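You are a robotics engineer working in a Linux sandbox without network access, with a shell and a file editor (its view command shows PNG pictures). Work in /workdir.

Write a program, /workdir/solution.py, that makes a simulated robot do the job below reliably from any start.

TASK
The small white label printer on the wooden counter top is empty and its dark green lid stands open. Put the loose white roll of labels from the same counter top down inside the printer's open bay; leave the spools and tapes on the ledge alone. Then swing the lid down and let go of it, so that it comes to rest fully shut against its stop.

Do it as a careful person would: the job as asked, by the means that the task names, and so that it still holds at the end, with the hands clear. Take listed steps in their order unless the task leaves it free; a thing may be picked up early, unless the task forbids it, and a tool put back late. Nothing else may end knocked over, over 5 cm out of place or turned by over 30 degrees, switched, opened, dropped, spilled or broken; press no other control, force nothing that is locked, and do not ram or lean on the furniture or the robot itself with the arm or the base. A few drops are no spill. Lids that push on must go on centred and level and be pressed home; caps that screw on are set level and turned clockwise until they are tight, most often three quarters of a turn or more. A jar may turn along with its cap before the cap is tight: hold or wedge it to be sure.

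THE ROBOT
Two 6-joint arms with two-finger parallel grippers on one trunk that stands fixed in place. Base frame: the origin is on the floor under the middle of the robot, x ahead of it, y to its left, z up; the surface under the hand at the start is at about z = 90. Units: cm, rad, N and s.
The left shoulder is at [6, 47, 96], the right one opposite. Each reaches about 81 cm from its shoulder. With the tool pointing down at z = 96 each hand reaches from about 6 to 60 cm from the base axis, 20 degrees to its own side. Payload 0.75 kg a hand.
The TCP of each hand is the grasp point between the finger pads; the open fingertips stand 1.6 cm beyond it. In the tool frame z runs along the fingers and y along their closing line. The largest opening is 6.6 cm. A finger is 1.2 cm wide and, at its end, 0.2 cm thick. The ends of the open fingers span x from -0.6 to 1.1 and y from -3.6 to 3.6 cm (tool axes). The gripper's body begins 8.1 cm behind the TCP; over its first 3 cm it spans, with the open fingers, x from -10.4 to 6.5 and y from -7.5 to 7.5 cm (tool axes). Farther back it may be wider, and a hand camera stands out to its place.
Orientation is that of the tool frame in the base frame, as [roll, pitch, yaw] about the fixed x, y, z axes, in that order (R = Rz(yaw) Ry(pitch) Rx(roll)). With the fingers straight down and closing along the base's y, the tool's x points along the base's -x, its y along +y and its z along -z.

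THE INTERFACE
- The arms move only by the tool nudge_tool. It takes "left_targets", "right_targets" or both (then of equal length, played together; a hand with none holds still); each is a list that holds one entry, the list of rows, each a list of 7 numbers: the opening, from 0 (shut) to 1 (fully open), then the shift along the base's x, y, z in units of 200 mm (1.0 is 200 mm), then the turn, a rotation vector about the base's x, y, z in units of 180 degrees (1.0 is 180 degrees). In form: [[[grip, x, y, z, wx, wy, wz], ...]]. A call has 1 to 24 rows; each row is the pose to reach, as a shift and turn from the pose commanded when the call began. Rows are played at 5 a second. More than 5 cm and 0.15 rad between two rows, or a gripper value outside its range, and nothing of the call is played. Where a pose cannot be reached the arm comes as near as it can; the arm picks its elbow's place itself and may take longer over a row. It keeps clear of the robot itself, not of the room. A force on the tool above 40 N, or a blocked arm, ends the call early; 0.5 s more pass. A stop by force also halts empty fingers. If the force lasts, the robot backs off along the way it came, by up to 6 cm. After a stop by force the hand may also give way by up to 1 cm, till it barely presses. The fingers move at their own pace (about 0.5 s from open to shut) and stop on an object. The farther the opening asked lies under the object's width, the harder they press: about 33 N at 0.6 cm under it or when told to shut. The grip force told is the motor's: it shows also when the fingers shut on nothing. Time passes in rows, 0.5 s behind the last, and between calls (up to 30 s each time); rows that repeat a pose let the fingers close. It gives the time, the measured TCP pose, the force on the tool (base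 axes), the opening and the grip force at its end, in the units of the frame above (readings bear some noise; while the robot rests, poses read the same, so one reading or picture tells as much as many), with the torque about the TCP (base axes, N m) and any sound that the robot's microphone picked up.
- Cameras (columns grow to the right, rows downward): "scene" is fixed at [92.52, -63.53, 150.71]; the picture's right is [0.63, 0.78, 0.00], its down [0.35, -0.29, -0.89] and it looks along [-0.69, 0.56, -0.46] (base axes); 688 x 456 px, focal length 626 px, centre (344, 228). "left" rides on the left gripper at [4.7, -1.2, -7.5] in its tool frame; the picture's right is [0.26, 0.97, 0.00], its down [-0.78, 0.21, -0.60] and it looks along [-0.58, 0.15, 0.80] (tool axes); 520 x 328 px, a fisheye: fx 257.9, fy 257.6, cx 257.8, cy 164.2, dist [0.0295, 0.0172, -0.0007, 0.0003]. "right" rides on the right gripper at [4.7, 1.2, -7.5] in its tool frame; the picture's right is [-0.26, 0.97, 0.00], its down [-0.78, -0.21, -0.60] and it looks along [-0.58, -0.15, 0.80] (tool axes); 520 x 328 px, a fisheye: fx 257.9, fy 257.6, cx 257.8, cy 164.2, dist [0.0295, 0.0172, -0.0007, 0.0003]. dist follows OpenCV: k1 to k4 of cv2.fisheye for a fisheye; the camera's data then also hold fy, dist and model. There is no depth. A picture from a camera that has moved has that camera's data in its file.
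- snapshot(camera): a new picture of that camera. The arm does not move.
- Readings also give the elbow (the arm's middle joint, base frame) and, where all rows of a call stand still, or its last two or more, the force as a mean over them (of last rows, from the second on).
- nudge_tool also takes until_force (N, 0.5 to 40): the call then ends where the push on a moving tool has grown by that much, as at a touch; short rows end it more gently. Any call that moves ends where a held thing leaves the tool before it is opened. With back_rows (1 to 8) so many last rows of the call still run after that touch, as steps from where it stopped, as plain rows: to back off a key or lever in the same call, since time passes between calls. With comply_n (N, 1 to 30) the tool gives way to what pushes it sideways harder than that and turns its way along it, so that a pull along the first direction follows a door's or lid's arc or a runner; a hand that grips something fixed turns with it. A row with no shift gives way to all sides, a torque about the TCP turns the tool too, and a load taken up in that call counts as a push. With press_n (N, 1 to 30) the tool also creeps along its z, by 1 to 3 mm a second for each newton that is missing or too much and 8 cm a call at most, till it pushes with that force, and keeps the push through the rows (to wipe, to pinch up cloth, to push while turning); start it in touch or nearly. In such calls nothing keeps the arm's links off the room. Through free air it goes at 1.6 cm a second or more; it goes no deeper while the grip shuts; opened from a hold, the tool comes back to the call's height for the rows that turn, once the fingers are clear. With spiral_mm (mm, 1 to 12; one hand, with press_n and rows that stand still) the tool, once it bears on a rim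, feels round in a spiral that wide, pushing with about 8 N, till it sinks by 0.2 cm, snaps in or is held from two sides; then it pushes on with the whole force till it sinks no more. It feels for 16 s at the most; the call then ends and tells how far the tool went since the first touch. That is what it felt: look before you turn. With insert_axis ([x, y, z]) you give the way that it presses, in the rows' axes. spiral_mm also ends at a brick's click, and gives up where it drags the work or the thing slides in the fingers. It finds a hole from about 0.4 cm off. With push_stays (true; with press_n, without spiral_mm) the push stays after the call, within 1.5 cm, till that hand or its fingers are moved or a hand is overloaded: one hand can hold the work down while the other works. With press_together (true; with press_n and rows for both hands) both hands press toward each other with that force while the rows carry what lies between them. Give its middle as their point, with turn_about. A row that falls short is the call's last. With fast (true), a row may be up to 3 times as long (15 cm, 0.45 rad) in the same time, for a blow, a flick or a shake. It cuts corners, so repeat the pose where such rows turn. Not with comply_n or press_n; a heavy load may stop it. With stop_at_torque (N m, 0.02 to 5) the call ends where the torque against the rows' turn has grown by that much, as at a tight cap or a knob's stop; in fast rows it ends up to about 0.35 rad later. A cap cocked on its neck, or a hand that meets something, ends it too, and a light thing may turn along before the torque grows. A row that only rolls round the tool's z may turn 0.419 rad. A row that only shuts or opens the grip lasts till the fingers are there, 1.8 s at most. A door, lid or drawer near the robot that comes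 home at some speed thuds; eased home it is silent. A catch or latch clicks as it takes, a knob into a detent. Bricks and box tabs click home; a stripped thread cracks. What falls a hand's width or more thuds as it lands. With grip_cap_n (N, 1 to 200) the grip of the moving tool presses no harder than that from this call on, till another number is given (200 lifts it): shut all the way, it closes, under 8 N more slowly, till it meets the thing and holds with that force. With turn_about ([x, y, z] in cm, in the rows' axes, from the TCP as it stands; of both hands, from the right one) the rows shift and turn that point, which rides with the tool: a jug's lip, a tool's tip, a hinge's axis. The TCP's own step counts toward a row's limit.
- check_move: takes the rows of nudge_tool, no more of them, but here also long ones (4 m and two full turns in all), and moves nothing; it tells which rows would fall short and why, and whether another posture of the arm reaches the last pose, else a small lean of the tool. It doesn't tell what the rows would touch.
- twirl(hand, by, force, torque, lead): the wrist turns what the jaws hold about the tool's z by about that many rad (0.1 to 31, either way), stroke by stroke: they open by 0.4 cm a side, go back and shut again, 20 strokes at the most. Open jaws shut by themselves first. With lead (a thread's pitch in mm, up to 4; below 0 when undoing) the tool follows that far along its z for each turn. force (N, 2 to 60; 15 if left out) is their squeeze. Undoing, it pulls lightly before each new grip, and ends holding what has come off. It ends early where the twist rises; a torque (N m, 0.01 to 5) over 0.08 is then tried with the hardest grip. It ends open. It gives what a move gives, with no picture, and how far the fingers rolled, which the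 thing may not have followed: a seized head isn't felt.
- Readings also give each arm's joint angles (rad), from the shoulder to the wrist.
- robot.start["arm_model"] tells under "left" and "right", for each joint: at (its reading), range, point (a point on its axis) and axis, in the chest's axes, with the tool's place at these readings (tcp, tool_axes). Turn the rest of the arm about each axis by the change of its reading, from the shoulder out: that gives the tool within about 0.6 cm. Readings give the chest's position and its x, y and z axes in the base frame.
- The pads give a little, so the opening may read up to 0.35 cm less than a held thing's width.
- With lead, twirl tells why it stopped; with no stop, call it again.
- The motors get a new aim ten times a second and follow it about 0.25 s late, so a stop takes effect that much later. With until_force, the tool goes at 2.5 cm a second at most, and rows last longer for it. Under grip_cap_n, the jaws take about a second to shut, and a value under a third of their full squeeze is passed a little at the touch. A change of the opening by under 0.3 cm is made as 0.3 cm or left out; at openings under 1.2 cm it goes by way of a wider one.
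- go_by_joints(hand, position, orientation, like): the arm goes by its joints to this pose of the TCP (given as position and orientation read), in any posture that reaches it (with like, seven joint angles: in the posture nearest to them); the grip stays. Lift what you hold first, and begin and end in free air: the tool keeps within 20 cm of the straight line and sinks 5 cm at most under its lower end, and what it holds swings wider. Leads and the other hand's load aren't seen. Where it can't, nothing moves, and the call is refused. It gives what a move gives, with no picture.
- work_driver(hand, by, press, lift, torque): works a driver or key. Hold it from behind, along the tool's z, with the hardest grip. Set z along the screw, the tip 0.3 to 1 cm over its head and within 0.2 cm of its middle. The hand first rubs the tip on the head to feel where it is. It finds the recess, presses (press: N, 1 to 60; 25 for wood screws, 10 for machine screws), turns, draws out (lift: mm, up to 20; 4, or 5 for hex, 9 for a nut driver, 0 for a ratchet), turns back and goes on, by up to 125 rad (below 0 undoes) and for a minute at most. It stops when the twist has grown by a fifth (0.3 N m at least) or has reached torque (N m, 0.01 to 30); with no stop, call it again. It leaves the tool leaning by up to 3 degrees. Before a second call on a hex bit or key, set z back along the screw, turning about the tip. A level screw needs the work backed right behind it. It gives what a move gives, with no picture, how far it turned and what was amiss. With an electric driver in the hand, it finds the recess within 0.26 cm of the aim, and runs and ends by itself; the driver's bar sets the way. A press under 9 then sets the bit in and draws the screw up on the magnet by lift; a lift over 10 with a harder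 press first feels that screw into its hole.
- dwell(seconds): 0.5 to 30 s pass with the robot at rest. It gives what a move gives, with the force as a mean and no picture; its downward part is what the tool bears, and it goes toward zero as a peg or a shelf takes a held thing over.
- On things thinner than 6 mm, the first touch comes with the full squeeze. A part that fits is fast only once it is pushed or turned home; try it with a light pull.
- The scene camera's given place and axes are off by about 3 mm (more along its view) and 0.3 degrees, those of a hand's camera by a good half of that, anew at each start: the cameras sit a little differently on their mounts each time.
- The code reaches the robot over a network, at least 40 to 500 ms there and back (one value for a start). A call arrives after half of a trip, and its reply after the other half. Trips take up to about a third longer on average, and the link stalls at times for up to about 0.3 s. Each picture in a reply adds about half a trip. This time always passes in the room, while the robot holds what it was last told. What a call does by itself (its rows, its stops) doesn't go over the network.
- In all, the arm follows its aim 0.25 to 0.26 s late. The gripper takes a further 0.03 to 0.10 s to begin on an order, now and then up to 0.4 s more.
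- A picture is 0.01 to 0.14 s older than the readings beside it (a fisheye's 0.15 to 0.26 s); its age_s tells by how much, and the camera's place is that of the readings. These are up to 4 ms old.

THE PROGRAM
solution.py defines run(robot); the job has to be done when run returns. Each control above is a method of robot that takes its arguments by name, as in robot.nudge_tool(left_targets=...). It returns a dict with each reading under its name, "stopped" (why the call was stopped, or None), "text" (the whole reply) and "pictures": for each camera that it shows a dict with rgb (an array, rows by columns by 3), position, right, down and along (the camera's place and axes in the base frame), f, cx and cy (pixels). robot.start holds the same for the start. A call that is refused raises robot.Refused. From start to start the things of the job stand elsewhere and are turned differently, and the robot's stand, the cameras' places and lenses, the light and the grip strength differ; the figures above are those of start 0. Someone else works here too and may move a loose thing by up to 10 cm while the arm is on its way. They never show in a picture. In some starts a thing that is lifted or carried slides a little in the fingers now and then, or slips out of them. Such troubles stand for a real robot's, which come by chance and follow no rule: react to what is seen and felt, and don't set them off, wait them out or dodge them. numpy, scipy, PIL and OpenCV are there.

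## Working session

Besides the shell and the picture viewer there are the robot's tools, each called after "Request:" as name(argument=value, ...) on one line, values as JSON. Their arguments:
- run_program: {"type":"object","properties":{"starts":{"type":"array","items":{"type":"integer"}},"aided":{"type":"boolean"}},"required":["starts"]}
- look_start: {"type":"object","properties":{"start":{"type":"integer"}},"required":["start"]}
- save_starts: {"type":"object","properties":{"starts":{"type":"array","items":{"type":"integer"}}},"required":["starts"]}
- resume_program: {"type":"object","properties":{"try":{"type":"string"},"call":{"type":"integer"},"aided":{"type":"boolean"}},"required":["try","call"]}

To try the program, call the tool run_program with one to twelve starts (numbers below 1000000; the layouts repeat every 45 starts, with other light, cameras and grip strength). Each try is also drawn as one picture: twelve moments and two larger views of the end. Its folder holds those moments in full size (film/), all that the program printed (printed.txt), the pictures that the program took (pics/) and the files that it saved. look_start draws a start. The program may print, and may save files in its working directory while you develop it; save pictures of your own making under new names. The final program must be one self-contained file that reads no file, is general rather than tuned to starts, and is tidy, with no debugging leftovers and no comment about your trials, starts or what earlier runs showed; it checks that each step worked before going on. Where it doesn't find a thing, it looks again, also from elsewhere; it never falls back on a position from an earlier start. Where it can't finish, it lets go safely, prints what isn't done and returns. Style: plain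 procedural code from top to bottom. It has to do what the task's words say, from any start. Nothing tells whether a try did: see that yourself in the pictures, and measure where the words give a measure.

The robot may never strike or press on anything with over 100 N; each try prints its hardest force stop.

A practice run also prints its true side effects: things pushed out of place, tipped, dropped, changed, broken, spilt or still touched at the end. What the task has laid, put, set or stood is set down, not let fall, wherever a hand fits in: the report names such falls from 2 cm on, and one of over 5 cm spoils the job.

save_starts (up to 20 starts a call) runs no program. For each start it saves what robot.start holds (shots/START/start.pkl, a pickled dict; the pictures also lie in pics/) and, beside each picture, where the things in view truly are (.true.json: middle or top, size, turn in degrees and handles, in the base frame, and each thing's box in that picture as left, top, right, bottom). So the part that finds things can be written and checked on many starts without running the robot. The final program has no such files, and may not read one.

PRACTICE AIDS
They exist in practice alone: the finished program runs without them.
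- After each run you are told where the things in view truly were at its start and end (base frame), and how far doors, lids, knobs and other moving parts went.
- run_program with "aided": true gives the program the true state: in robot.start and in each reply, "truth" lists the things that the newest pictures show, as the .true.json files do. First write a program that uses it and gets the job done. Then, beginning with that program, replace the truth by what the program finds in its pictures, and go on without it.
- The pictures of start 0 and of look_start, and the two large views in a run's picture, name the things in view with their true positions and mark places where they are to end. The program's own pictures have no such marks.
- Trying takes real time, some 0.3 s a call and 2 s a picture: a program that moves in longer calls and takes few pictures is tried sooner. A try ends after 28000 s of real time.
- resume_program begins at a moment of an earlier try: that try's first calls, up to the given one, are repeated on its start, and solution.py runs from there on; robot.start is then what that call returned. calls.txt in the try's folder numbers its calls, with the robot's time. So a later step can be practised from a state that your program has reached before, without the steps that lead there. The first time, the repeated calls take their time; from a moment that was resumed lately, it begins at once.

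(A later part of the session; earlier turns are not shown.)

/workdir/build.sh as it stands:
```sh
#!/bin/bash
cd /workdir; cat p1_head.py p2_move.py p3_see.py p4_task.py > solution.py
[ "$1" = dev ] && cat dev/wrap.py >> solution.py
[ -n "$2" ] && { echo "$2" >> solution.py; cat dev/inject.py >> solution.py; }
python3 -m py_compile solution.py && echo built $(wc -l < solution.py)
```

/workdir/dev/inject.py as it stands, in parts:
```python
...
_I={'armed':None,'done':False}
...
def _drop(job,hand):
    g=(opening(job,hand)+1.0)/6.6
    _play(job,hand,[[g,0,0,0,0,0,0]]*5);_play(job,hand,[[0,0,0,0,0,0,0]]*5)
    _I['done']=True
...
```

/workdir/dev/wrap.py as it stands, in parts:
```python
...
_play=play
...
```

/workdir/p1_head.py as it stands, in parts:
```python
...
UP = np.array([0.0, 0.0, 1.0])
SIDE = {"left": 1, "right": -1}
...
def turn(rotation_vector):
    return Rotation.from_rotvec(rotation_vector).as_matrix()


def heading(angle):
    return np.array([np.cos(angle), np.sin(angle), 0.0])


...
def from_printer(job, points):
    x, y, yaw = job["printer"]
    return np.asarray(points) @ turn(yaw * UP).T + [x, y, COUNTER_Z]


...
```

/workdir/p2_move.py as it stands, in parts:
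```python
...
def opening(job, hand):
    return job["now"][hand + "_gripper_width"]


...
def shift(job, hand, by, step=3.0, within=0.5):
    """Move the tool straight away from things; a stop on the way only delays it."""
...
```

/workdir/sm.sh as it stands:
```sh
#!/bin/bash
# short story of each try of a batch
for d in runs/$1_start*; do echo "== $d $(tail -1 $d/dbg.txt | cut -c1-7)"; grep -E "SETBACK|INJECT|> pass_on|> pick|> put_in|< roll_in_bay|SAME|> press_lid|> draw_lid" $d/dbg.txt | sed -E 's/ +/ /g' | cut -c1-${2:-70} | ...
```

```bash
cd /workdir && for d in runs/015_start*; do echo == $d; grep -E " held |left the tool" $d/dbg.txt | sed -E 's/ +/ /g' | cut -c1-170; done
```

```text
== runs/015_start45
 31.9 held [0.29 2.12 0.16] [-0.3 -0.01 -0.95] centre [-3.22 20.7 2.85] tilt 1 true-est [-0.08 -0.1 -0.05] w 2.5
 38.4 held [0.27 2.12 0.16] [-0.29 -0.01 -0.96] centre [-3.14 20.52 4.67] tilt 1 true-est [-0.16 -0.12 -0.07] w 2.5
 50.0 held [0.27 2.12 0.19] [-0.28 -0.01 -0.96] centre [-0.44 -0.19 15.38] tilt 30 true-est [0.14 0.09 0.02] w 2.5
 58.9 held [0.28 2.12 0.2 ] [-0.28 -0.01 -0.96] centre [-0.12 -0.1 8.17] tilt 23 true-est [0.12 0.1 0.03] w 2.5
== runs/015_start47
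 37.4 held [0.24 2.26 0.22] [-0.29 -0.01 -0.96] centre [-7.94 22.88 2.78] tilt 3 true-est [ 0.24 -0.28 0.02] w 2.52
 43.6 held [0.25 2.28 0.18] [-0.29 -0.01 -0.96] centre [-7.83 22.9 4.38] tilt 2 true-est [ 0.23 -0.3 0.02] w 2.52
 45.9 !! stopped in row 5 (left hand): the held thing left the tool; the commanded pose is now the measured one [] [0.7, 0.0, 1.0]
 45.9 SETBACK stopped in row 5 (left hand): the held thing left the tool; the commanded pose is now the measured one
 72.0 held [0.31 2.23 0.07] [-0.26 0. -0.97] centre [-9.6 17.63 2.95] tilt 4 true-est [ 0.1 -0.33 -0.05] w 2.6
 76.0 held [0.34 2.25 0.1 ] [-0.26 0.01 -0.97] centre [-9.61 17.6 4.61] tilt 4 true-est [ 0.11 -0.3 -0.01] w 2.6
 80.3 held [0.29 2.25 0.12] [-0.26 0.01 -0.97] centre [-13.09 10.74 5.13] tilt 2 true-est [-0.01 -0.14 -0.03] w 2.6
 126.7 held [ 0.3 -2.19 0.31] [-0.41 0.01 -0.91] centre [-13.65 10.96 2.91] tilt 2 true-est [ 0.35 0.14 -0.11] w 2.68
 132.1 !! stopped in row 4 (right hand): the held thing left the tool; the commanded pose is now the measured one [] [-10.2, -13.4, -6.4]
 175.5 held [0.27 2.12 0.03] [-0.24 -0. -0.97] centre [-13.08 11.41 2.89] tilt 5 true-est [-0.02 -0.31 0.11] w 2.4
 178.5 held [ 0.27 2.09 -0.02] [-0.25 0. -0.97] centre [-13.15 11.45 4.7 ] tilt 5 true-est [-0.05 -0.25 0.1 ] w 2.4
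 182.4 held [ 0.24 2.08 -0.06] [-0.19 -0.04 -0.98] centre [-12.86 10.75 5.49] tilt 7 true-est [-0.04 -0.25 0.11] w 2.36
 230.4 held [ 0.2 -2.05 0.32] [-0.39 0.04 -0.92] centre [-13.86 10.93 3.04] tilt 3 true-est [ 0.36 0.17 -0.14] w 2.48
 236.1 held [ 0.22 -2.08 0.32] [-0.4 0.04 -0.92] centre [-13.78 11.01 4.84] tilt 4 true-est [ 0.38 0.19 -0.14] w 2.48
 245.8 held [ 0.23 -2.07 0.25] [-0.35 0.09 -0.93] centre [-0.05 -0.15 15.41] tilt 22 true-est [ 0.15 -0.05 -0.01] w 2.46
 257.4 held [ 0.27 -2.08 0.27] [-0.22 0.07 -0.97] centre [0.29 0.22 7.53] tilt 22 true-est [ 0.21 -0.12 -0.03] w 2.34
== runs/015_start48
 30.7 held [0.25 2.22 0.27] [-0.31 -0.03 -0.95] centre [-3.42 14.84 2.89] tilt 2 true-est [ 0.02 -0.24 -0.09] w 2.52
 35.5 held [0.25 2.16 0.26] [-0.3 -0.03 -0.95] centre [-3.34 14.64 4.74] tilt 2 true-est [ 0.04 -0.24 -0.04] w 2.52
 38.7 !! stopped in row 7 (left hand): the held thing left the tool; the commanded pose is now the measured one [] [-1.7, 0.2, 0.1]
 38.7 SETBACK stopped in row 7 (left hand): the held thing left the tool; the commanded pose is now the measured one
 68.3 held [0.25 2.07 0.22] [-0.3 -0.03 -0.95] centre [-10.87 12.24 2.87] tilt 3 true-est [ 0.07 -0.34 0.03] w 2.41
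 75.5 held [0.27 2.08 0.23] [-0.29 -0.03 -0.96] centre [-10.81 12.13 4.67] tilt 3 true-est [ 0.01 -0.23 0.03] w 2.41
 81.0 held [0.3 2.06 0.26] [-0.29 -0.03 -0.96] centre [-13.28 10.89 4.97] tilt 0 true-est [ 0.08 -0.39 0.03] w 2.41
 130.2 held [ 0.27 -2.16 0.39] [-0.46 -0. -0.89] centre [-13.68 11.26 2.84] tilt 2 true-est [ 0.18 -0.26 -0.04] w 2.63
 136.9 held [ 0.29 -2.16 0.43] [-0.43 -0.03 -0.9 ] centre [-13.6 11.45 4.77] tilt 6 true-est [ 0.2 -0.15 -0.07] w 2.55
 147.5 held [ 0.28 -2.14 0.42] [-0.39 0.02 -0.92] centre [-0.07 -0.15 15.38] tilt 22 true-est [ 0.17 -0.25 0.02] w 2.49
 154.7 held [ 0.21 -2.12 0.45] [-0.39 0.02 -0.92] centre [-0.04 0.02 7.73] tilt 13 true-est [ 0.14 -0.32 -0.03] w 2.49
== runs/015_start49
 27.8 held [0.23 2.12 0.09] [-0.29 -0. -0.96] centre [-8.51 18.53 2.81] tilt 1 true-est [-0.09 -0.13 -0.01] w 2.48
 33.0 held [0.19 2.14 0.07] [-0.29 0. -0.96] centre [-8.49 18.53 4.42] tilt 1 true-est [-0.01 -0.13 -0.02] w 2.48
 42.9 held [0.23 2.12 0.12] [-0.28 -0. -0.96] centre [-0.18 -0.11 15.43] tilt 14 true-est [0.28 0.21 0.07] w 2.48
 50.9 held [0.22 2.12 0.12] [-0.28 -0.01 -0.96] centre [-0.29 0.15 6.77] tilt 4 true-est [0.29 0.15 0.03] w 2.45
== runs/015_start53
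 46.5 held [0.32 2.2 0.29] [-0.3 -0. -0.95] centre [-10.15 32.64 2.85] tilt 1 true-est [ 0.25 -0.04 -0.05] w 2.58
 52.1 held [0.27 2.2 0.25] [-0.3 -0. -0.95] centre [-10.07 32.57 4.75] tilt 1 true-est [ 0.27 0.03 -0.05] w 2.56
 58.4 held [0.26 2.21 0.34] [-0.25 -0. -0.97] centre [-13.05 10.57 5.37] tilt 7 true-est [ 0.15 -0.17 -0.07] w 2.52
 105.6 held [ 0.28 -2.23 0.08] [-0.29 0.02 -0.96] centre [-13.25 10.81 2.94] tilt 2 true-est [-0.15 0.19 -0.14] w 2.63
 111.0 held [ 0.3 -2.26 0.1 ] [-0.21 0.01 -0.98] centre [-13.03 11.07 4.68] tilt 5 true-est [-0.07 0.13 -0.18] w 2.56
 115.7 !! stopped in row 2 (right hand): the held thing left the tool; the commanded pose is now the measured one [] [-7.8, -12.1, -9.9]
 115.7 SETBACK stopped in row 2 (right hand): the held thing left the tool; the commanded pose is now the measured one
 144.9 held [ 0.31 -2.28 0.16] [-0.3 0. -0.95] centre [-16.68 16.58 2.81] tilt 1 true-est [-0.22 0.22 -0.01] w 2.6
 149.3 held [ 0.3 -2.28 0.13] [-0.3 0. -0.95] centre [-16.7 16.62 4.6 ] tilt 1 true-est [-0.2 0.18 -0.1 ] w 2.59
 162.4 held [ 0.39 -2.3 0.53] [-0.08 0.01 -1. ] centre [ 0.64 0.15 14.89] tilt 23 true-est [-0.14 0.15 0.01] w 2.46
 169.2 held [ 0.4 -2.3 0.52] [-0.08 0.01 -1. ] centre [-0.24 -0.06 7.34] tilt 12 true-est [-0.16 0.06 -0.14] w 2.46
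== runs/015_start58
 29.1 held [0.29 2.25 0.18] [-0.29 -0.01 -0.96] centre [-5.22 12.69 2.67] tilt 2 true-est [-0.08 -0.19 0.13] w 2.58
 33.3 held [0.34 2.25 0.17] [-0.29 -0.01 -0.96] centre [-5.37 12.69 4.32] tilt 1 true-est [-0.03 -0.19 0.18] w 2.58
 37.0 held [0.34 2.23 0.15] [-0.29 -0.01 -0.96] centre [-13.03 10.9 4.84] tilt 0 true-est [-0.07 -0.2 0.06] w 2.58
 78.4 held [ 0.29 -2.06 0.24] [-0.47 0.01 -0.88] centre [-13.37 11.38 2.86] tilt 2 true-est [-0.03 -0.28 -0.06] w 2.69
 84.4 held [ 0.29 -2.18 0.38] [-0.4 -0.01 -0.91] centre [-13.08 11.73 4.89] tilt 8 true-est [-0.12 -0.23 -0.09] w 2.62
 93.1 held [ 0.33 -2.17 0.35] [-0.4 0. -0.92] centre [-0.3 -0.04 15.86] tilt 22 true-est [ 0. -0.06 0.04] w 2.62
 103.7 held [ 0.35 -2.14 0.37] [-0.39 0. -0.92] centre [-0.08 0.14 7.34] tilt 13 true-est [ 0.08 -0.14 0.06] w 2.61
== runs/015_start62
 28.5 held [0.2 2.23 0.22] [-0.29 -0. -0.96] centre [-16.97 19.46 2.65] tilt 1 true-est [-0.33 -0.26 0.15] w 2.52
 34.5 held [0.2 2.26 0.21] [-0.29 -0. -0.96] centre [-16.95 19.4 4.82] tilt 2 true-est [-0.35 -0.3 0.08] w 2.52
 39.7 held [0.23 2.24 0.24] [-0.29 -0. -0.96] centre [-13.2 10.93 4.91] tilt 0 true-est [-0.1 -0.23 0.19] w 2.52
 84.5 held [ 0.28 -2.06 0.38] [-0.44 -0. -0.9 ] centre [-13.17 11.77 2.91] tilt 3 true-est [-0.23 -0.27 -0.01] w 2.48
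 90.9 held [ 0.28 -2.05 0.39] [-0.44 -0. -0.9 ] centre [-13.13 11.95 4.6 ] tilt 5 true-est [-0.17 -0.25 -0. ] w 2.48
 104.1 SETBACK the arm is held back
 108.6 held [ 0.29 -2.08 0.35] [-0.43 -0. -0.9 ] centre [-0.09 -0.03 15.66] tilt 20 true-est [-0.01 0.03 -0.06] w 2.48
 120.0 held [ 0.24 -2.08 0.44] [-0.43 0.01 -0.91] centre [0.19 0.11 7.29] tilt 11 true-est [-0.09 -0.01 0.01] w 2.48
== runs/015_start74
 35.8 held [0.3 2.21 0.11] [-0.28 -0.02 -0.96] centre [-3.92 16.42 3.03] tilt 3 true-est [-0.08 -0.02 -0.23] w 2.56
 42.6 held [0.3 2.22 0.14] [-0.28 -0.02 -0.96] centre [-3.84 16.4 4.61] tilt 3 true-est [-0.06 -0. -0.21] w 2.56
 50.4 held [0.32 2.21 0.13] [-0.28 -0.02 -0.96] centre [-13.33 10.85 4.72] tilt 0 true-est [ 0.13 -0.05 -0.32] w 2.56
 98.6 held [ 0.19 -2.1 0.21] [-0.3 0.01 -0.95] centre [-13.36 11.62 2.82] tilt 2 true-est [-0.04 -0.12 -0.02] w 2.45
 104.1 held [ 0.19 -2.08 0.2 ] [-0.3 0.01 -0.95] centre [-13.44 11.71 4.87] tilt 2 true-est [-0.06 -0.11 0.03] w 2.43
 115.0 held [ 0.15 -2.11 0.11] [-0.25 0.06 -0.97] centre [-0.13 -0.13 15.3 ] tilt 13 true-est [ 0.03 -0.07 0.1 ] w 2.39
 125.7 held [ 0.12 -2.05 0.1 ] [-0.22 0.09 -0.97] centre [-0.28 -0.11 6.66] tilt 3 true-est [ 0.08 -0.09 0.04] w 2.38
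```

```bash
cd /workdir && cat dev/inject.py; ls runs | tr '\n' ' '; cat runs/015_start74/printed.txt; grep -E "lid 9[0-9]|lid 10[0-9]" runs/015_start74/dbg.txt | grep look | awk '{print $1,$(NF-3)}' | tr '\n' ';'
```

```text
# ======== fault injection ========
_I={'armed':None,'done':False}
_run2=run
def run(robot):
    _I['rng']=np.random.default_rng(int(robot.start['pictures']['scene']['rgb'].sum())+SEED)
    _run2(robot)
def _drop(job,hand):
    g=(opening(job,hand)+1.0)/6.6
    _play(job,hand,[[g,0,0,0,0,0,0]]*5);_play(job,hand,[[0,0,0,0,0,0,0]]*5)
    _I['done']=True
_pb=put_in_bay
def put_in_bay(job,hand):
    if not _I['done']:
        rng=_I['rng']
        if MODE=='topple':
            p,R=tool_pose(job,hand);m=from_printer(job,[rng.uniform(-12,-5),rng.uniform(15,24),7.5])
            yaw=rng.uniform(-1.5,1.5);az=bearing(job,hand,m)[0]+yaw
            A=tool_axes(az,PINCH_LEAN);B=turn(rng.choice([-1,1])*1.15*heading(az))@A
            _log('INJECT topple',to_printer(job,m),np.degrees(az))
            go(job,hand,[(m+2*UP-A@job['held'][0],A),(m-B@job['held'][0],B)],1.5,1.0)
            pts=tool_pose(job,hand)[0]+np.vstack([gripper_points(3.4),roll_points(*job['held'])])@B.T
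            go(job,hand,[(tool_pose(job,hand)[0]-(pts[:,2].min()-91)*UP,B)],1,1.0)
            _drop(job,hand)
            shift(job,hand,-5*B[:,2]+4*UP,1.5,2)
            raise Setback('injected')
        _I['armed']=rng.uniform(*SPAN)
    return _pb(job,hand)
_play3=play
def play(job,hand,rows):
    if _I['armed'] is not None and not _I['done'] and holding(job,hand):
        rows=np.array(rows);p=foot_of(job,hand)
        for k,r in enumerate(rows):
            q=to_printer(job,p+20*r[1:4]);d=np.hypot(*q[:2])
            prog=q[2]/11.6*10 if q[2]<10.8 and d>6 else 10+10*(1-min(d/13,1))
            if prog>=_I['armed']:
                _play3(job,hand,rows[:k+1]);_log('INJECT slip',round(_I['armed'],1),to_printer(job,foot_of(job,hand)))
                _drop(job,hand);job['now']['stopped']='injected slip';return False
    return _play3(job,hand,rows)
002_start1 004_start0 005_start0 006_start1 006_start5 007_start1 008_start0 008_start2 008_start3 008_start4 008_start5 008_start8 009_start2 009_start3 009_start6 009_start7 009_start8 009_start9 010_start10 010_start11 010_start13 010_start15 010_start27 011_start12 011_start14 011_start3 012_start16 012_start17 012_start18 012_start19 012_start20 012_start21 012_start22 012_start23 012_start24 013_start25 013_start30 013_start31 014_start26 014_start28 014_start29 014_start32 014_start33 014_start34 015_start45 015_start47 015_start48 015_start49 015_start53 015_start58 015_start62 015_start74 Done: the roll is in the bay and the lid is shut.
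0.0 97.9;0.0 97.9;9.7 97.9;15.5 97.9;22.9 97.9;28.2 97.9;35.8 97.9;42.6 97.9;50.4 97.9;76.2 97.9;80.9 97.9;87.0 97.9;90.8 97.9;98.6 97.9;104.1 97.9;115.0 97.9;125.7 97.9;147.2 100.0;152.5 100.0;
```

```bash
cd /workdir && awk '$1>104 && $1<175' runs/015_start74/dbg.txt | cut -c1-220; echo; awk '$1>50 && $1<116' runs/015_start49/dbg.txt | cut -c1-220
```

```text
 104.1   look 14 right T roll [34.9, 3.6, 94.9] 1 32.0 lid 97.9 [54.4, -8.0, 99.3]
 104.1   held [ 0.19 -2.08  0.2 ] [-0.3   0.01 -0.95]  centre [-13.44  11.71   4.87] tilt 2 true-est [-0.06 -0.11  0.03] w 2.43
 104.1  > put_in_bay right
 107.9   gl r [-14.98  13.03  16.01] miss [ 0.37  0.51 -1.79] lean 23 d 58.3 F 22 w 2.43 
 109.4   gl r [-15.24  12.69  18.02] miss [0.11 0.17 0.22] lean 25 d 58.2 F 37 w 2.43 
 113.7   gl r [-1.49  1.62 18.09] miss [-0.41  0.03  0.02] lean 28 d 57.7 F 13 w 2.39 
 115.0   look 15 right T roll [48.3, -8.2, 105.4] 12 -5.0 lid 97.9 [54.4, -8.0, 99.3]
 115.0   held [ 0.15 -2.11  0.11] [-0.25  0.06 -0.97]  centre [-0.13 -0.13 15.3 ] tilt 13 true-est [ 0.03 -0.07  0.1 ] w 2.39
 117.7   gl r [-1.22  1.27 17.7 ] miss [-0.21 -0.41  1.82] lean 26 d 57.8 F 21 w 2.39 
 119.5   gl r [-1.1   1.6  15.89] miss [-0.09 -0.08  0.01] lean 23 d 57.9 F 20 w 2.39 
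 121.8   gl r [-0.8   1.85 13.14] miss [0.06 0.04 0.39] lean 21 d 57.9 F 3 w 2.39 
 124.3   gl r [-1.05  1.86  9.79] miss [ 0.26 -0.1  -0.07] lean 16 d 57.9 F 9 w 2.38 
 125.7   look 16 right T roll [48.2, -8.2, 96.7] 2 -5.0 lid 97.9 [54.4, -8.0, 99.3]
 125.7   held [ 0.12 -2.05  0.1 ] [-0.22  0.09 -0.97]  centre [-0.28 -0.11  6.66] tilt 3 true-est [ 0.08 -0.09  0.04] w 2.38
 125.7   > set_down right 0.39 [47.35 -7.25 91.3 ]
 128.4    gl r [-1.92  2.05  8.01] miss [-0.25  0.12 -0.11] lean 14 d 57.4 F 13 w 2.38 
 131.6    > let_go right
 135.6     gl r [-1.7   1.52  8.86] miss [ 0.15 -0.24 -1.31] lean 13 d 57.8 F 21 w 3.29 
 137.3     gl r [-1.67  1.67  9.47] miss [ 0.18 -0.09 -0.7 ] lean 14 d 57.9 F 15 w 3.29 
 139.3     gl r [-2.01  1.13 15.18] miss [ 0.14  0.27 -0.22] lean 19 d 58.1 F 8 w 3.29 
 139.3  > inspect_printer right
 140.9   gl r [-1.85  1.14 18.06] miss [0.16 0.01 0.06] lean 23 d 58.2 F 7 w 3.29 
 142.6   gl r [-7.8  -4.84 20.22] miss [0.08 0.35 1.22] lean 21 d 53.7 F 23 w 3.29 
 143.9   gl r [-8.16 -5.24 19.16] miss [-0.28 -0.05  0.16] lean 20 d 53.2 F 22 w 3.29 
 147.2   look 17 right T roll [47.5, -8.1, 94.1] 1 -4.0 lid 100.0 [54.4, -8.0, 99.3]
 147.2   mount [-0.06  0.14 -0.13]
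 147.2   register [ 0.19 -2.04  4.67] [-0.34  1.1   0.07] lid 100.5 share 0.84
 147.2  > roll_in_bay {}
 147.2   seek_roll ([47.5  -7.34 94.19], [ 0.01 -0.    1.  ])
 147.2  < roll_in_bay ([47.5  -7.34 94.19], [ 0.01 -0.    1.  ])
 147.2  > shut_lid
 147.2   > inspect_printer right
 152.5    look 18 right T roll [47.5, -8.1, 94.1] 1 -4.0 lid 100.0 [54.4, -8.0, 99.3]
 152.5    mount [-0.03  0.16 -0.11]
 152.5    register [-0.01 -1.96  4.63] [-0.33  1.1   0.15] lid 100.4 share 0.77
 152.5   > draw_lid_down right
 156.7    gl r [  4.53 -11.62  21.11] miss [-0.26 -0.23  0.43] lean 79 d 45.4 F 17 w 6.57 
 159.2    gl r [ 7.27 -4.22 18.95] miss [ 0.06 -0.27 -0.07] lean 78 d 48.9 F 19 w 6.57 
 164.4    gl r [-4.02 -3.89 13.86] miss [ 0.59  0.07 -0.72] lean 77 d 37.6 F 17 w 6.57 
 166.6   gl r [-5.02 -5.37 19.7 ] miss [-0.38  0.36 -0.6 ] lean 77 d 38.8 F 10 w 6.57 
 166.6   > inspect_printer right
 169.8    gl r [-8.07 -5.67 20.67] miss [-0.19 -0.49  1.67] lean 21 d 53.6 F 24 w 6.57 
 171.2    gl r [-7.94 -4.95 19.48] miss [-0.06  0.23  0.48] lean 21 d 53.4 F 10 w 6.57 
 174.1    look 19 right T roll [47.5, -8.1, 94.1] 1 -4.0 lid 24.7 [54.4, -8.0, 99.3]
 174.1    mount [-0.04  0.12 -0.18]
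 174.1    register [ 0.31 -2.07  4.49] [-0.31  1.1  -0.01] lid 24.5 share 0.8
 174.1   > press_lid right

  50.9   look 9 left T roll [48.4, 7.3, 96.8] 3 54.0 lid 97.9 [54.4, 7.0, 99.3]
  50.9   held [0.22 2.12 0.12] [-0.28 -0.01 -0.96]  centre [-0.29  0.15  6.77] tilt 4 true-est [0.29 0.15 0.03] w 2.45
  50.9   > set_down left -0.37 [48.72  7.34 91.3 ]
  53.3    gl l [-1.02 -1.83  8.03] miss [-0.12  0.13 -0.11] lean 18 d 57.8 F 20 w 2.45 
  54.9    > let_go left
  58.5     gl l [-1.11 -1.83  7.44] miss [ 0.1  -0.1  -2.54] lean 17 d 58.0 F 9 w 3.35 
  60.5     gl l [-1.17 -1.85 10.11] miss [ 0.04 -0.12  0.13] lean 20 d 58.0 F 8 w 3.35 
  62.4     gl l [-1.94 -1.54 16.  ] miss [ 0.27 -0.18  0.  ] lean 24 d 58.2 F 13 w 3.35 
  62.4  > inspect_printer left
  63.7   gl l [-1.91 -1.59 18.44] miss [ 0.03 -0.04  0.44] lean 28 d 58.2 F 21 w 3.35 
  65.5   gl l [-7.64  4.92 19.78] miss [ 0.25 -0.26  0.78] lean 21 d 54.2 F 24 w 3.35 
  68.4   look 10 left T roll [48.5, 7.2, 94.0] 1 54.0 lid 99.0 [54.4, 7.0, 99.3]
  68.4   mount [-0.21  0.17  0.27]
  68.4   register [-3.44  1.74  0.58] [0.04 0.39 0.14] lid 99.4 share 0.78
  68.4  > roll_in_bay {}
  68.4   seek_roll ([49.03  7.59 94.25], [-0.01  0.01  1.  ])
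  68.4  < roll_in_bay ([49.03  7.59 94.25], [-0.01  0.01  1.  ])
  68.4  > shut_lid
  68.4   > inspect_printer left
  73.1    look 11 left T roll [48.5, 7.2, 94.0] 1 54.0 lid 99.0 [54.4, 7.0, 99.3]
  73.1    mount [-0.21  0.17  0.25]
  73.1    register [-3.52  1.81  0.58] [0.05 0.41 0.12] lid 99.5 share 0.74
  73.1   > draw_lid_down left
  77.1    gl l [ 4.19 11.74 21.81] miss [-0.48  0.34  1.07] lean 79 d 46.9 F 18 w 6.55 
  78.3    gl l [ 4.74 11.58 20.88] miss [0.08 0.19 0.14] lean 78 d 46.9 F 17 w 6.55 
  80.7    gl l [ 7.04  3.99 18.84] miss [-0.04  0.04 -0.24] lean 78 d 50.3 F 21 w 6.55 
  85.7    gl l [-4.09  3.6  14.02] miss [ 0.52 -0.35 -0.56] lean 77 d 39.5 F 16 w 6.55 
  87.7   gl l [-4.81  5.41 19.68] miss [-0.11 -0.05 -0.77] lean 77 d 40.5 F 10 w 6.55 
  87.7   > inspect_printer left
  90.9    gl l [-8.15  5.42 20.75] miss [-0.27  0.23  1.75] lean 21 d 54.3 F 26 w 6.55 
  92.1    gl l [-7.98  5.03 19.57] miss [-0.1  -0.16  0.57] lean 20 d 54.2 F 10 w 6.55 
  94.7    look 12 left T roll [48.5, 7.2, 94.0] 1 54.0 lid 38.8 [54.4, 7.0, 99.3]
  94.7    mount [-0.2   0.14  0.25]
  94.7    register [-3.29  1.43  0.9 ] [-0.03  0.31  0.12] lid 47.9 share 0.67
  94.7   > draw_lid_down left
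  98.8    gl l [-3.21 11.43 20.39] miss [ 0.06  0.04 -0.15] lean 78 d 40.1 F 5 w 6.55 
 101.2    gl l [-0.98  4.26 18.29] miss [-0.14  0.31 -0.59] lean 78 d 43.4 F 17 w 6.55 
 105.7    gl l [-4.08  3.7  13.77] miss [ 0.54 -0.24 -0.81] lean 77 d 39.5 F 17 w 6.55 
 107.7   gl l [-4.83  5.47 19.52] miss [-0.15 -0.09 -0.69] lean 77 d 40.6 F 9 w 6.55 
 107.7   > inspect_printer left
 110.9    gl l [-8.23  5.44 20.79] miss [-0.35  0.25  1.79] lean 21 d 54.4 F 24 w 6.55 
 112.1    gl l [-7.98  4.92 19.44] miss [-0.09 -0.27  0.44] lean 21 d 54.1 F 9 w 6.55 
 114.7    look 13 left T roll [48.5, 7.2, 94.0] 1 54.0 lid 19.0 [54.4, 7.0, 99.3]
 114.7    mount [-0.21  0.14  0.23]
 114.7    register [-3.57  1.84  0.45] [0.11 0.4  0.09] lid 19.4 share 0.79
 114.7   > press_lid left
```

```bash
cd /workdir && python3 - <<'E'
s=open('dev/inject.py').read()
s=s.replace("B=turn(rng.choice([-1,1])*1.15*heading(az))@A","B=max((turn(k*1.72*heading(az))@A for k in(-1,1)),key=lambda B:-(B@[0,SIDE[hand],0])[2])")
s=s.replace("m=from_printer(job,[rng.uniform(-12,-5),rng.uniform(15,24),7.5])","m=from_printer(job,[rng.uniform(-10,-5),rng.uniform(19,25),9])")
s=s.replace("yaw=rng.uniform(-1.5,1.5)","yaw=rng.uniform(-0.3,0.9)")
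s=s.replace("""            _drop(job,hand)
            shift(job,hand,-5*B[:,2]+4*UP,1.5,2)""","""            _I['done']=True;g=(opening(job,hand)+1.0)/6.6;b=-B[:,2]*4/20
            _play(job,hand,[[g,0,0,0,0,0,0]]*2+[[g,*b,0,0,0]]*4);job['grip'][hand]=g
            shift(job,hand,-2*B[:,2]+8*UP,1.5,2)""")
open('dev/inject.py','w').write(s)
E
./build.sh dev "MODE='topple';SEED=0"; grep -L pass_on runs/01[2-5]*/dbg.txt
```

```text
built 1217
runs/012_start16/dbg.txt
runs/012_start19/dbg.txt
runs/012_start20/dbg.txt
runs/012_start21/dbg.txt
runs/012_start22/dbg.txt
runs/012_start23/dbg.txt
runs/012_start24/dbg.txt
runs/013_start25/dbg.txt
runs/013_start30/dbg.txt
runs/013_start31/dbg.txt
runs/014_start26/dbg.txt
runs/014_start33/dbg.txt
runs/014_start34/dbg.txt
runs/015_start45/dbg.txt
runs/015_start49/dbg.txt
```

Request:
run_program(starts=[16,19,20,21], aided=true)

```text
start 16: the program ran to its end; ended at 188 s after 136 calls; force stops 0; side effects: none; picture: runs/016_start16/film.png
truly, at the start (base frame, cm): label roll middle [38.6, 19.6, 92.7], turned 32.0 degrees; label roll bay top [48.2, 2.0, 91.3], turned -90.0 degrees; label printer lid middle [55.0, 2.0, 105.4], turned to 97.9 degrees (shut 0.0, open 100.0); expired card middle [36.0, -44.0, 90.0], turned -78.0 degrees; impulse sealer power switch middle [45.5, -57.0, 92.5], slid to -0.0 (shut 0.0, open 1.4); sealer arm middle [61.3, -59.0, 105.3], turned to -0.0 degrees (shut 0.0, open 24.0); card sleeve middle [42.8, -74.0, 90.1], turned -87.0 degrees; impulse sealer middle [62.0, -59.0, 95.5], turned -90.0 degrees; tape lever middle [72.0, -38.3, 107.0], turned to -0.0 degrees (shut 0.0, open 65.0); scale tare button middle [55.0, 19.2, 93.1], slid to -0.0 (shut 0.0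, open 0.2)
truly, at the end (base frame, cm): label roll bay top [48.2, 2.0, 91.3], turned -90.0 degrees; label printer lid middle [48.2, 2.0, 99.0], turned to -0.0 degrees (shut 0.0, open 100.0); expired card middle [36.0, -44.0, 90.0], turned -78.0 degrees; impulse sealer power switch middle [45.5, -57.0, 92.5], slid to -0.0 (shut 0.0, open 1.4); sealer arm middle [61.3, -59.0, 105.3], turned to -0.0 degrees (shut 0.0, open 24.0); scale on button middle [55.0, 32.8, 93.1], slid to -0.0 (shut 0.0, open 0.2); card sleeve middle [42.8, -74.0, 90.1], turned -87.0 degrees; impulse sealer middle [62.0, -59.0, 95.5], turned -90.0 degrees; tape lever middle [72.0, -38.3, 107.0], turned to -0.0 degrees (shut 0.0, open 65.0)
truly, parts that move: label printer lid turns from 0 (shut) to 100 (open) degrees: 97.9 at the start, -0 to 97.9 on the way, -0 at the end; impulse sealer power switch slides from 0 (shut) to 14 (open) mm: -0 at the start, -0 to -0 on the way, -0 at the end; sealer arm turns from 0 (shut) to 24 (open) degrees: -0 at the start, -0 to -0 on the way, -0 at the end; tape lever turns from 0 (shut) to 65 (open) degrees: -0 at the start, -0 to -0 on the way, -0 at the end; scale tare button slides from 0 (shut) to 2 (open) mm: -0 at the start, -0 to -0 on the way, -0 at the end; label button slides from 0 (shut) to 2 (open) mm: -0 at the start, -0 to -0 on the way, -0 at the end; top card drawer slides from 0 (shut) to 390 (open) mm: 0 at the start, 0 to 0 on the way, 0 at the end; scale pan slides from 0 (shut) to 13 (open) mm: 0.1 at the start, 0.1 to 0.1 on the way, 0.1 at the end
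Trying again: the roll is not where it was
Trying again: injected
Done: the roll is in the bay and the lid is shut.

start 19: the program ran to its end; ended at 178 s after 128 calls; force stops 0; side effects: none; picture: runs/016_start19/film.png
truly, at the start (base frame, cm): label roll middle [42.7, 28.6, 92.7], turned -140.0 degrees; label roll bay top [48.2, 2.0, 91.3], turned -90.0 degrees; label printer lid middle [55.0, 2.0, 105.4], turned to 97.9 degrees (shut 0.0, open 100.0); expired card middle [36.0, -44.0, 90.0], turned -78.0 degrees; impulse sealer power switch middle [45.5, -57.0, 92.5], slid to -0.0 (shut 0.0, open 1.4); sealer arm middle [61.3, -59.0, 105.3], turned to -0.0 degrees (shut 0.0, open 24.0); scale on button middle [55.0, 32.8, 93.1], slid to -0.0 (shut 0.0, open 0.2); card sleeve middle [42.8, -74.0, 90.1], turned -87.0 degrees; impulse sealer middle [62.0, -59.0, 95.5], turned -90.0 degrees; tape lever middle [72.0, -38.3, 107.0], turned to -0.0 degrees (shut 0.0, open 65.0); scale tare button middle [55.0, 19.2, 93.1], slid to -0.0 (shut 0.0, open 0.2)
truly, at the end (base frame, cm): label roll bay top [48.2, 2.0, 91.3], turned -90.0 degrees; label printer lid middle [48.2, 2.0, 99.0], turned to -0.0 degrees (shut 0.0, open 100.0); expired card middle [36.0, -44.0, 90.0], turned -78.0 degrees; impulse sealer power switch middle [45.5, -57.0, 92.5], slid to -0.0 (shut 0.0, open 1.4); sealer arm middle [61.3, -59.0, 105.3], turned to -0.0 degrees (shut 0.0, open 24.0); scale on button middle [55.0, 32.8, 93.1], slid to -0.0 (shut 0.0, open 0.2); card sleeve middle [42.8, -74.0, 90.1], turned -87.0 degrees; impulse sealer middle [62.0, -59.0, 95.5], turned -90.0 degrees; tape lever middle [72.0, -38.3, 107.0], turned to -0.0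 degrees (shut 0.0, open 65.0); scale tare button middle [55.0, 19.2, 93.1], slid to -0.0 (shut 0.0, open 0.2)
truly, parts that move: label printer lid turns from 0 (shut) to 100 (open) degrees: 97.9 at the start, -0 to 97.9 on the way, -0 at the end; impulse sealer power switch slides from 0 (shut) to 14 (open) mm: -0 at the start, -0 to -0 on the way, -0 at the end; sealer arm turns from 0 (shut) to 24 (open) degrees: -0 at the start, -0 to -0 on the way, -0 at the end; scale on button slides from 0 (shut) to 2 (open) mm: -0 at the start, -0 to -0 on the way, -0 at the end; tape lever turns from 0 (shut) to 65 (open) degrees: -0 at the start, -0 to -0 on the way, -0 at the end; scale tare button slides from 0 (shut) to 2 (open) mm: -0 at the start, -0 to -0 on the way, -0 at the end; label button slides from 0 (shut) to 2 (open) mm: -0 at the start, -0 to -0 on the way, -0 at the end; top card drawer slides from 0 (shut) to 390 (open) mm: 0 at the start, 0 to 0 on the way, 0 at the end
Trying again: injected
Done: the roll is in the bay and the lid is shut.

start 20: the program ran to its end; ended at 273 s after 194 calls; force stops 0; side effects: none; picture: runs/016_start20/film.png
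truly, at the start (base frame, cm): label roll middle [43.1, 25.8, 92.7], turned -79.0 degrees; label printer lid middle [60.0, 2.0, 105.4], turned to 97.9 degrees (shut 0.0, open 100.0); expired card middle [41.0, -44.0, 90.0], turned -78.0 degrees; impulse sealer power switch middle [50.5, -57.0, 92.5], slid to -0.0 (shut 0.0, open 1.4); sealer arm middle [66.3, -59.0, 105.3], turned to -0.0 degrees (shut 0.0, open 24.0); scale on button middle [60.0, 32.8, 93.1], slid to -0.0 (shut 0.0, open 0.2); card sleeve middle [47.8, -74.0, 90.1], turned -87.0 degrees
truly, at the end (base frame, cm): label printer lid middle [53.2, 2.0, 99.0], turned to -0.0 degrees (shut 0.0, open 100.0); expired card middle [41.0, -44.0, 90.0], turned -78.0 degrees; impulse sealer power switch middle [50.5, -57.0, 92.5], slid to -0.0 (shut 0.0, open 1.4); sealer arm middle [66.3, -59.0, 105.3], turned to -0.0 degrees (shut 0.0, open 24.0); scale on button middle [60.0, 32.8, 93.1], slid to -0.0 (shut 0.0, open 0.2); card sleeve middle [47.8, -74.0, 90.1], turned -87.0 degrees
truly, parts that move: label printer lid turns from 0 (shut) to 100 (open) degrees: 97.9 at the start, -0 to 97.9 on the way, -0 at the end; impulse sealer power switch slides from 0 (shut) to 14 (open) mm: -0 at the start, -0 to -0 on the way, -0 at the end; sealer arm turns from 0 (shut) to 24 (open) degrees: -0 at the start, -0 to -0 on the way, -0 at the end; scale on button slides from 0 (shut) to 2 (open) mm: -0 at the start, -0 to -0 on the way, -0 at the end; label button slides from 0 (shut) to 2 (open) mm: -0 at the start, -0 to -0 on the way, -0 at the end; scale tare button slides from 0 (shut) to 2 (open) mm: -0 at the start, -0 to -0 on the way, -0 at the end; top card drawer slides from 0 (shut) to 390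 (open) mm: 0 at the start, 0 to 0 on the way, 0 at the end; scale pan slides from 0 (shut) to 13 (open) mm: 0.1 at the start, 0.1 to 0.1 on the way, 0.1 at the end
Trying again: injected
Trying again: stopped in row 7 (left hand): the held thing left the tool; the commanded pose is now the measured one
Trying again: the roll is not in the fingers
Done: the roll is in the bay and the lid is shut.

start 21: the program ran to its end; ended at 192 s after 122 calls; force stops 0; side effects: none; picture: runs/016_start21/film.png
truly, at the start (base frame, cm): label roll middle [37.7, 28.4, 92.7], turned 94.0 degrees; label roll bay top [48.2, 2.0, 91.3], turned -90.0 degrees; label printer lid middle [55.0, 2.0, 105.4], turned to 97.9 degrees (shut 0.0, open 100.0); expired card middle [36.0, -44.0, 90.0], turned -78.0 degrees; impulse sealer power switch middle [45.5, -57.0, 92.5], slid to -0.0 (shut 0.0, open 1.4); sealer arm middle [61.3, -59.0, 105.3], turned to -0.0 degrees (shut 0.0, open 24.0); scale on button middle [55.0, 32.8, 93.1], slid to -0.0 (shut 0.0, open 0.2); card sleeve middle [42.8, -74.0, 90.1], turned -87.0 degrees; impulse sealer middle [62.0, -59.0, 95.5], turned -90.0 degrees; tape lever middle [72.0, -38.3, 107.0], turned to -0.0 degrees (shut 0.0, open 65.0); scale tare button middle [55.0, 19.2, 93.1], slid to -0.0 (shut 0.0, open 0.2)
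truly, at the end (base frame, cm): label roll bay top [48.2, 2.1, 91.3], turned -90.0 degrees; label printer lid middle [48.2, 2.1, 99.0], turned to -0.0 degrees (shut 0.0, open 100.0); expired card middle [36.0, -44.0, 90.0], turned -78.0 degrees; impulse sealer power switch middle [45.5, -57.0, 92.5], slid to -0.0 (shut 0.0, open 1.4); sealer arm middle [61.3, -59.0, 105.3], turned to -0.0 degrees (shut 0.0, open 24.0); scale on button middle [55.0, 32.8, 93.1], slid to -0.0 (shut 0.0, open 0.2); card sleeve middle [42.8, -74.0, 90.1], turned -87.0 degrees; impulse sealer middle [62.0, -59.0, 95.5], turned -90.0 degrees; tape lever middle [72.0, -38.3, 107.0], turned to -0.0 degrees (shut 0.0, open 65.0); scale tare button middle [55.0, 19.2, 93.1], slid to -0.0 (shut 0.0, open 0.2)
truly, parts that move: label printer lid turns from 0 (shut) to 100 (open) degrees: 97.9 at the start, -0 to 97.9 on the way, -0 at the end; impulse sealer power switch slides from 0 (shut) to 14 (open) mm: -0 at the start, -0 to -0 on the way, -0 at the end; sealer arm turns from 0 (shut) to 24 (open) degrees: -0 at the start, -0 to -0 on the way, -0 at the end; scale on button slides from 0 (shut) to 2 (open) mm: -0 at the start, -0 to -0 on the way, -0 at the end; tape lever turns from 0 (shut) to 65 (open) degrees: -0 at the start, -0 to -0 on the way, -0 at the end; scale tare button slides from 0 (shut) to 2 (open) mm: -0 at the start, -0 to -0 on the way, -0 at the end; label button slides from 0 (shut) to 2 (open) mm: -0 at the start, -0 to -0 on the way, -0 at the end; top card drawer slides from 0 (shut) to 390 (open) mm: 0 at the start, 0 to 0 on the way, 0 at the end
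Trying again: injected
Done: the roll is in the bay and the lid is shut.
```

```bash
cd /workdir && ./sm.sh 016 110; for d in runs/016_start*; do echo == $d; grep -E " look " $d/dbg.txt | sed -E 's/ +/ /g; s/ lid.*//' | awk '{print $1,$3,$4,$7,$8,$9,$10,$11}' | tr '\n' ';'; echo; done
```

```text
== runs/016_start16  188.3 
 7.3 > pick left ([38.86 19.63 92.73], [0.02 0.03 1. ])| 16.5 SETBACK the roll is not where it was| 24.4 > pick left ([45.48 20.13 92.79], [0.01 0.03 1. ])| 48.0 INJECT topple [-8.19 21.14 9. ] 6.193338820242841| 71.2 > pick left ([37.5 20.06 92.77], [0.02 0.03 1. ])| 93.8 > put_in_bay left| 126.0 < roll_in_bay ([48.36 2.73 94.21], [-0.01 0. 1. ])| 129.9 > draw_lid_down left| 150.5 > press_lid left|
== runs/016_start19  178.0 
 7.4 > pick left ([42.89 28.37 92.71], [0.01 0.03 1. ])| 30.3 INJECT topple [-5.38 22.64 9. ] 18.97260320974668| 54.3 > pick left ([37.27 22.76 92.78], [0.02 0.03 1. ])| 78.1 > put_in_bay left| 117.2 < roll_in_bay ([48.77 2.25 94.27], [0. 0.02 1. ])| 121.1 > draw_lid_down left| 140.8 > press_lid left|
== runs/016_start20  272.2 
 8.0 > pick left ([43.52 26.06 92.81], [0. 0.02 1. ])| 33.8 INJECT topple [-6.1 23.17 9. ] -27.21815861757659| 61.8 > pick left ([47.92 20.76 92.74], [0. 0.02 1. ])| 90.7 > put_in_bay left| 93.6 SETBACK stopped in row 7 (left hand): the held thing left the tool; the commanded pose is now the measur| 104.8 > pick left ([48.93 13.93 92.75], [0. 0.02 1. ])| 134.2 SETBACK the roll is not in the fingers| 149.6 > pick left ([48.79 13.5 92.79], [0. 0.02 1. ])| 176.2 > put_in_bay left| 208.6 < roll_in_bay ([53.48 2.54 94.25], [-0.01 -0. 1. ])| 212.9 > draw_lid_down left| 234.8 > press_lid left|
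== runs/016_start21  191.4 
 7.9 > pick left ([37.78 28.43 92.79], [ 0.03 -0.03 1. ])| 32.6 INJECT topple [-9.74 22.76 9. ] -0.38528061839097383| 58.6 > pick left ([37.96 24.37 92.74], [ 0.03 -0.02 1. ])| 84.4 > put_in_bay left| 119.4 < roll_in_bay ([48.21 2.96 94.3 ], [-0. -0. 1.])| 124.0 > draw_lid_down left| 146.2 > press_lid left|
== runs/016_start16
0.0 0 scene [38.6, 19.6, 92.7] 0 32.0;0.0 1 scene [38.6, 19.6, 92.7] 0 32.0;7.3 2 left [38.6, 19.6, 92.7] 0 32.0;11.0 3 left [38.6, 19.6, 92.7] 0 32.0;16.5 4 left [45.1, 20.0, 92.7] 0 34.0;18.9 5 scene [45.1, 20.0, 92.7] 0 34.0;24.4 6 left [45.1, 20.0, 92.7] 0 34.0;27.8 7 left [45.1, 20.0, 92.7] 0 34.0;32.4 8 left [45.1, 20.0, 92.7] 0 34.0;36.4 9 left [45.1, 20.0, 92.7] 0 34.0;42.5 10 left [45.0, 19.6, 92.8] 1 33.0;48.0 11 left [45.2, 19.5, 94.8] 2 33.0;66.7 12 left [37.2, 20.0, 92.7] 0 32.0;66.7 13 scene [37.2, 20.0, 92.7] 0 32.0;71.2 14 left [37.2, 20.0, 92.7] 0 32.0;74.8 15 left [37.2, 20.0, 92.7] 0 32.0;79.3 16 left [37.2, 20.0, 92.7] 0 32.0;82.0 17 left [37.2, 20.0, 92.7] 0 32.0;88.2 18 left [37.2, 19.6, 92.9] 2 30.0;93.8 19 left [37.3, 19.5, 95.0] 2 30.0;101.9 20 left [48.5, 2.0, 105.7] 27 49.0;109.5 21 left [48.3, 2.2, 97.9] 18 47.0;126.0 22 left [48.2, 2.6, 94.1] 1 47.0;129.9 23 left [48.2, 2.6, 94.1] 1 47.0;150.5 24 left [48.2, 2.6, 94.1] 1 47.0;184.0 25 left [48.2, 2.6, 94.1] 1 47.0;188.3 26 scene     ;
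== runs/016_start19
0.0 0 scene [42.7, 28.6, 92.7] 0 -140.0;0.0 1 scene [42.7, 28.6, 92.7] 0 -140.0;7.4 2 left [42.7, 28.6, 92.7] 0 -140.0;11.4 3 left [42.7, 28.6, 92.7] 0 -140.0;15.8 4 left [42.7, 28.6, 92.7] 0 -140.0;18.8 5 left [42.7, 28.6, 92.7] 0 -140.0;24.7 6 left [42.8, 28.1, 92.8] 1 -145.0;30.3 7 left [43.0, 28.1, 94.9] 2 -144.0;49.6 8 left [37.0, 22.9, 92.7] 0 -113.0;49.6 9 scene [37.0, 22.9, 92.7] 0 -113.0;54.3 10 left [37.0, 22.9, 92.7] 0 -113.0;58.2 11 left [37.0, 22.9, 92.7] 0 -113.0;62.8 12 left [37.0, 22.9, 92.7] 0 -113.0;66.6 13 left [37.0, 22.9, 92.7] 0 -113.0;72.5 14 left [37.1, 22.5, 92.8] 0 -116.0;78.1 15 left [37.2, 22.5, 94.8] 1 -116.0;93.4 16 left [48.1, 1.7, 105.6] 19 -99.0;102.8 17 left [48.3, 1.9, 97.1] 10 -98.0;117.2 18 left [48.4, 2.2, 94.0] 1 -97.0;121.1 19 left [48.4, 2.2, 94.0] 1 -97.0;140.8 20 left [48.4, 2.2, 94.0] 1 -97.0;173.7 21 left [48.4, 2.2, 94.1] 1 -97.0;178.0 22 scene     ;
== runs/016_start20
0.0 0 scene [43.1, 25.8, 92.7] 0 -79.0;0.0 1 scene [43.1, 25.8, 92.7] 0 -79.0;8.0 2 left [43.1, 25.8, 92.7] 0 -79.0;12.4 3 left [43.1, 25.8, 92.7] 0 -79.0;17.3 4 left [43.1, 25.8, 92.7] 0 -79.0;21.4 5 left [43.1, 25.8, 92.7] 0 -79.0;27.7 6 left [43.2, 25.5, 92.8] 1 -81.0;33.8 7 left [43.3, 25.5, 94.7] 1 -81.0;56.6 8 left [47.6, 20.6, 92.7] 0 -99.0;56.6 9 scene [47.6, 20.6, 92.7] 0 -99.0;61.8 10 left [47.6, 20.6, 92.7] 0 -99.0;66.7 11 left [47.6, 20.6, 92.7] 0 -99.0;72.9 12 left [47.6, 20.6, 92.7] 0 -99.0;77.3 13 left [47.6, 20.6, 92.7] 0 -99.0;83.7 14 left [47.6, 20.3, 92.8] 1 -101.0;90.7 15 left [47.8, 20.1, 95.0] 2 -101.0;99.7 16 left [48.6, 13.8, 92.7] 0 -88.0;99.7 17 scene [48.6, 13.8, 92.7] 0 -88.0;104.8 18 left [48.6, 13.8, 92.7] 0 -88.0;110.1 19 left [48.6, 13.8, 92.7] 0 -88.0;116.5 20 left [48.6, 13.8, 92.7] 0 -88.0;120.9 21 left [48.6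, 13.8, 92.7] 0 -88.0;127.3 22 left [48.4, 13.5, 92.8] 2 -90.0;134.2 23 left [48.4, 13.2, 92.7] 0 -93.0;142.4 24 left [48.4, 13.2, 92.7] 0 -93.0;142.4 25 scene [48.4, 13.2, 92.7] 0 -93.0;149.6 26 left [48.4, 13.2, 92.7] 0 -93.0;154.2 27 left [48.4, 13.2, 92.7] 0 -93.0;160.8 28 left [48.4, 13.2, 92.7] 0 -93.0;164.9 29 left [48.4, 13.2, 92.7] 0 -93.0;171.4 30 left [48.1, 13.0, 92.8] 1 -95.0;176.2 31 left [48.2, 12.8, 94.8] 1 -96.0;183.9 32 left [53.3, 2.2, 105.4] 25 -37.0;192.1 33 left [53.5, 2.1, 97.4] 18 -38.0;208.6 34 left [53.2, 2.3, 94.1] 1 -43.0;212.9 35 left [53.2, 2.3, 94.1] 1 -43.0;234.8 36 left [53.2, 2.3, 94.1] 1 -43.0;266.5 37 left [53.2, 2.3, 94.1] 1 -43.0;272.2 38 scene     ;
== runs/016_start21
0.0 0 scene [37.7, 28.4, 92.7] 0 94.0;0.0 1 scene [37.7, 28.4, 92.7] 0 94.0;7.9 2 left [37.7, 28.4, 92.7] 0 94.0;12.5 3 left [37.7, 28.4, 92.7] 0 94.0;17.5 4 left [37.7, 28.4, 92.7] 0 94.0;20.7 5 left [37.7, 28.4, 92.7] 0 94.0;27.7 6 left [37.8, 28.1, 92.8] 1 92.0;32.6 7 left [37.7, 28.0, 94.4] 1 92.0;53.4 8 left [37.9, 24.3, 92.7] 0 95.0;53.4 9 scene [37.9, 24.3, 92.7] 0 95.0;58.6 10 left [37.9, 24.3, 92.7] 0 95.0;63.1 11 left [37.9, 24.3, 92.7] 0 95.0;68.1 12 left [37.9, 24.3, 92.7] 0 95.0;71.3 13 left [37.9, 24.3, 92.7] 0 95.0;78.2 14 left [37.9, 24.0, 92.8] 1 93.0;84.4 15 left [38.0, 23.9, 94.9] 1 93.0;93.5 16 left [48.3, 2.2, 105.7] 21 105.0;102.0 17 left [48.3, 2.1, 97.6] 12 106.0;119.4 18 left [48.2, 2.8, 94.1] 1 105.0;124.0 19 left [48.2, 2.8, 94.1] 1 105.0;146.2 20 left [48.2, 2.8, 94.1] 1 105.0;186.7 21 left [48.2, 2.9, 94.1] 1 105.0;191.4 22 scene     ;
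```

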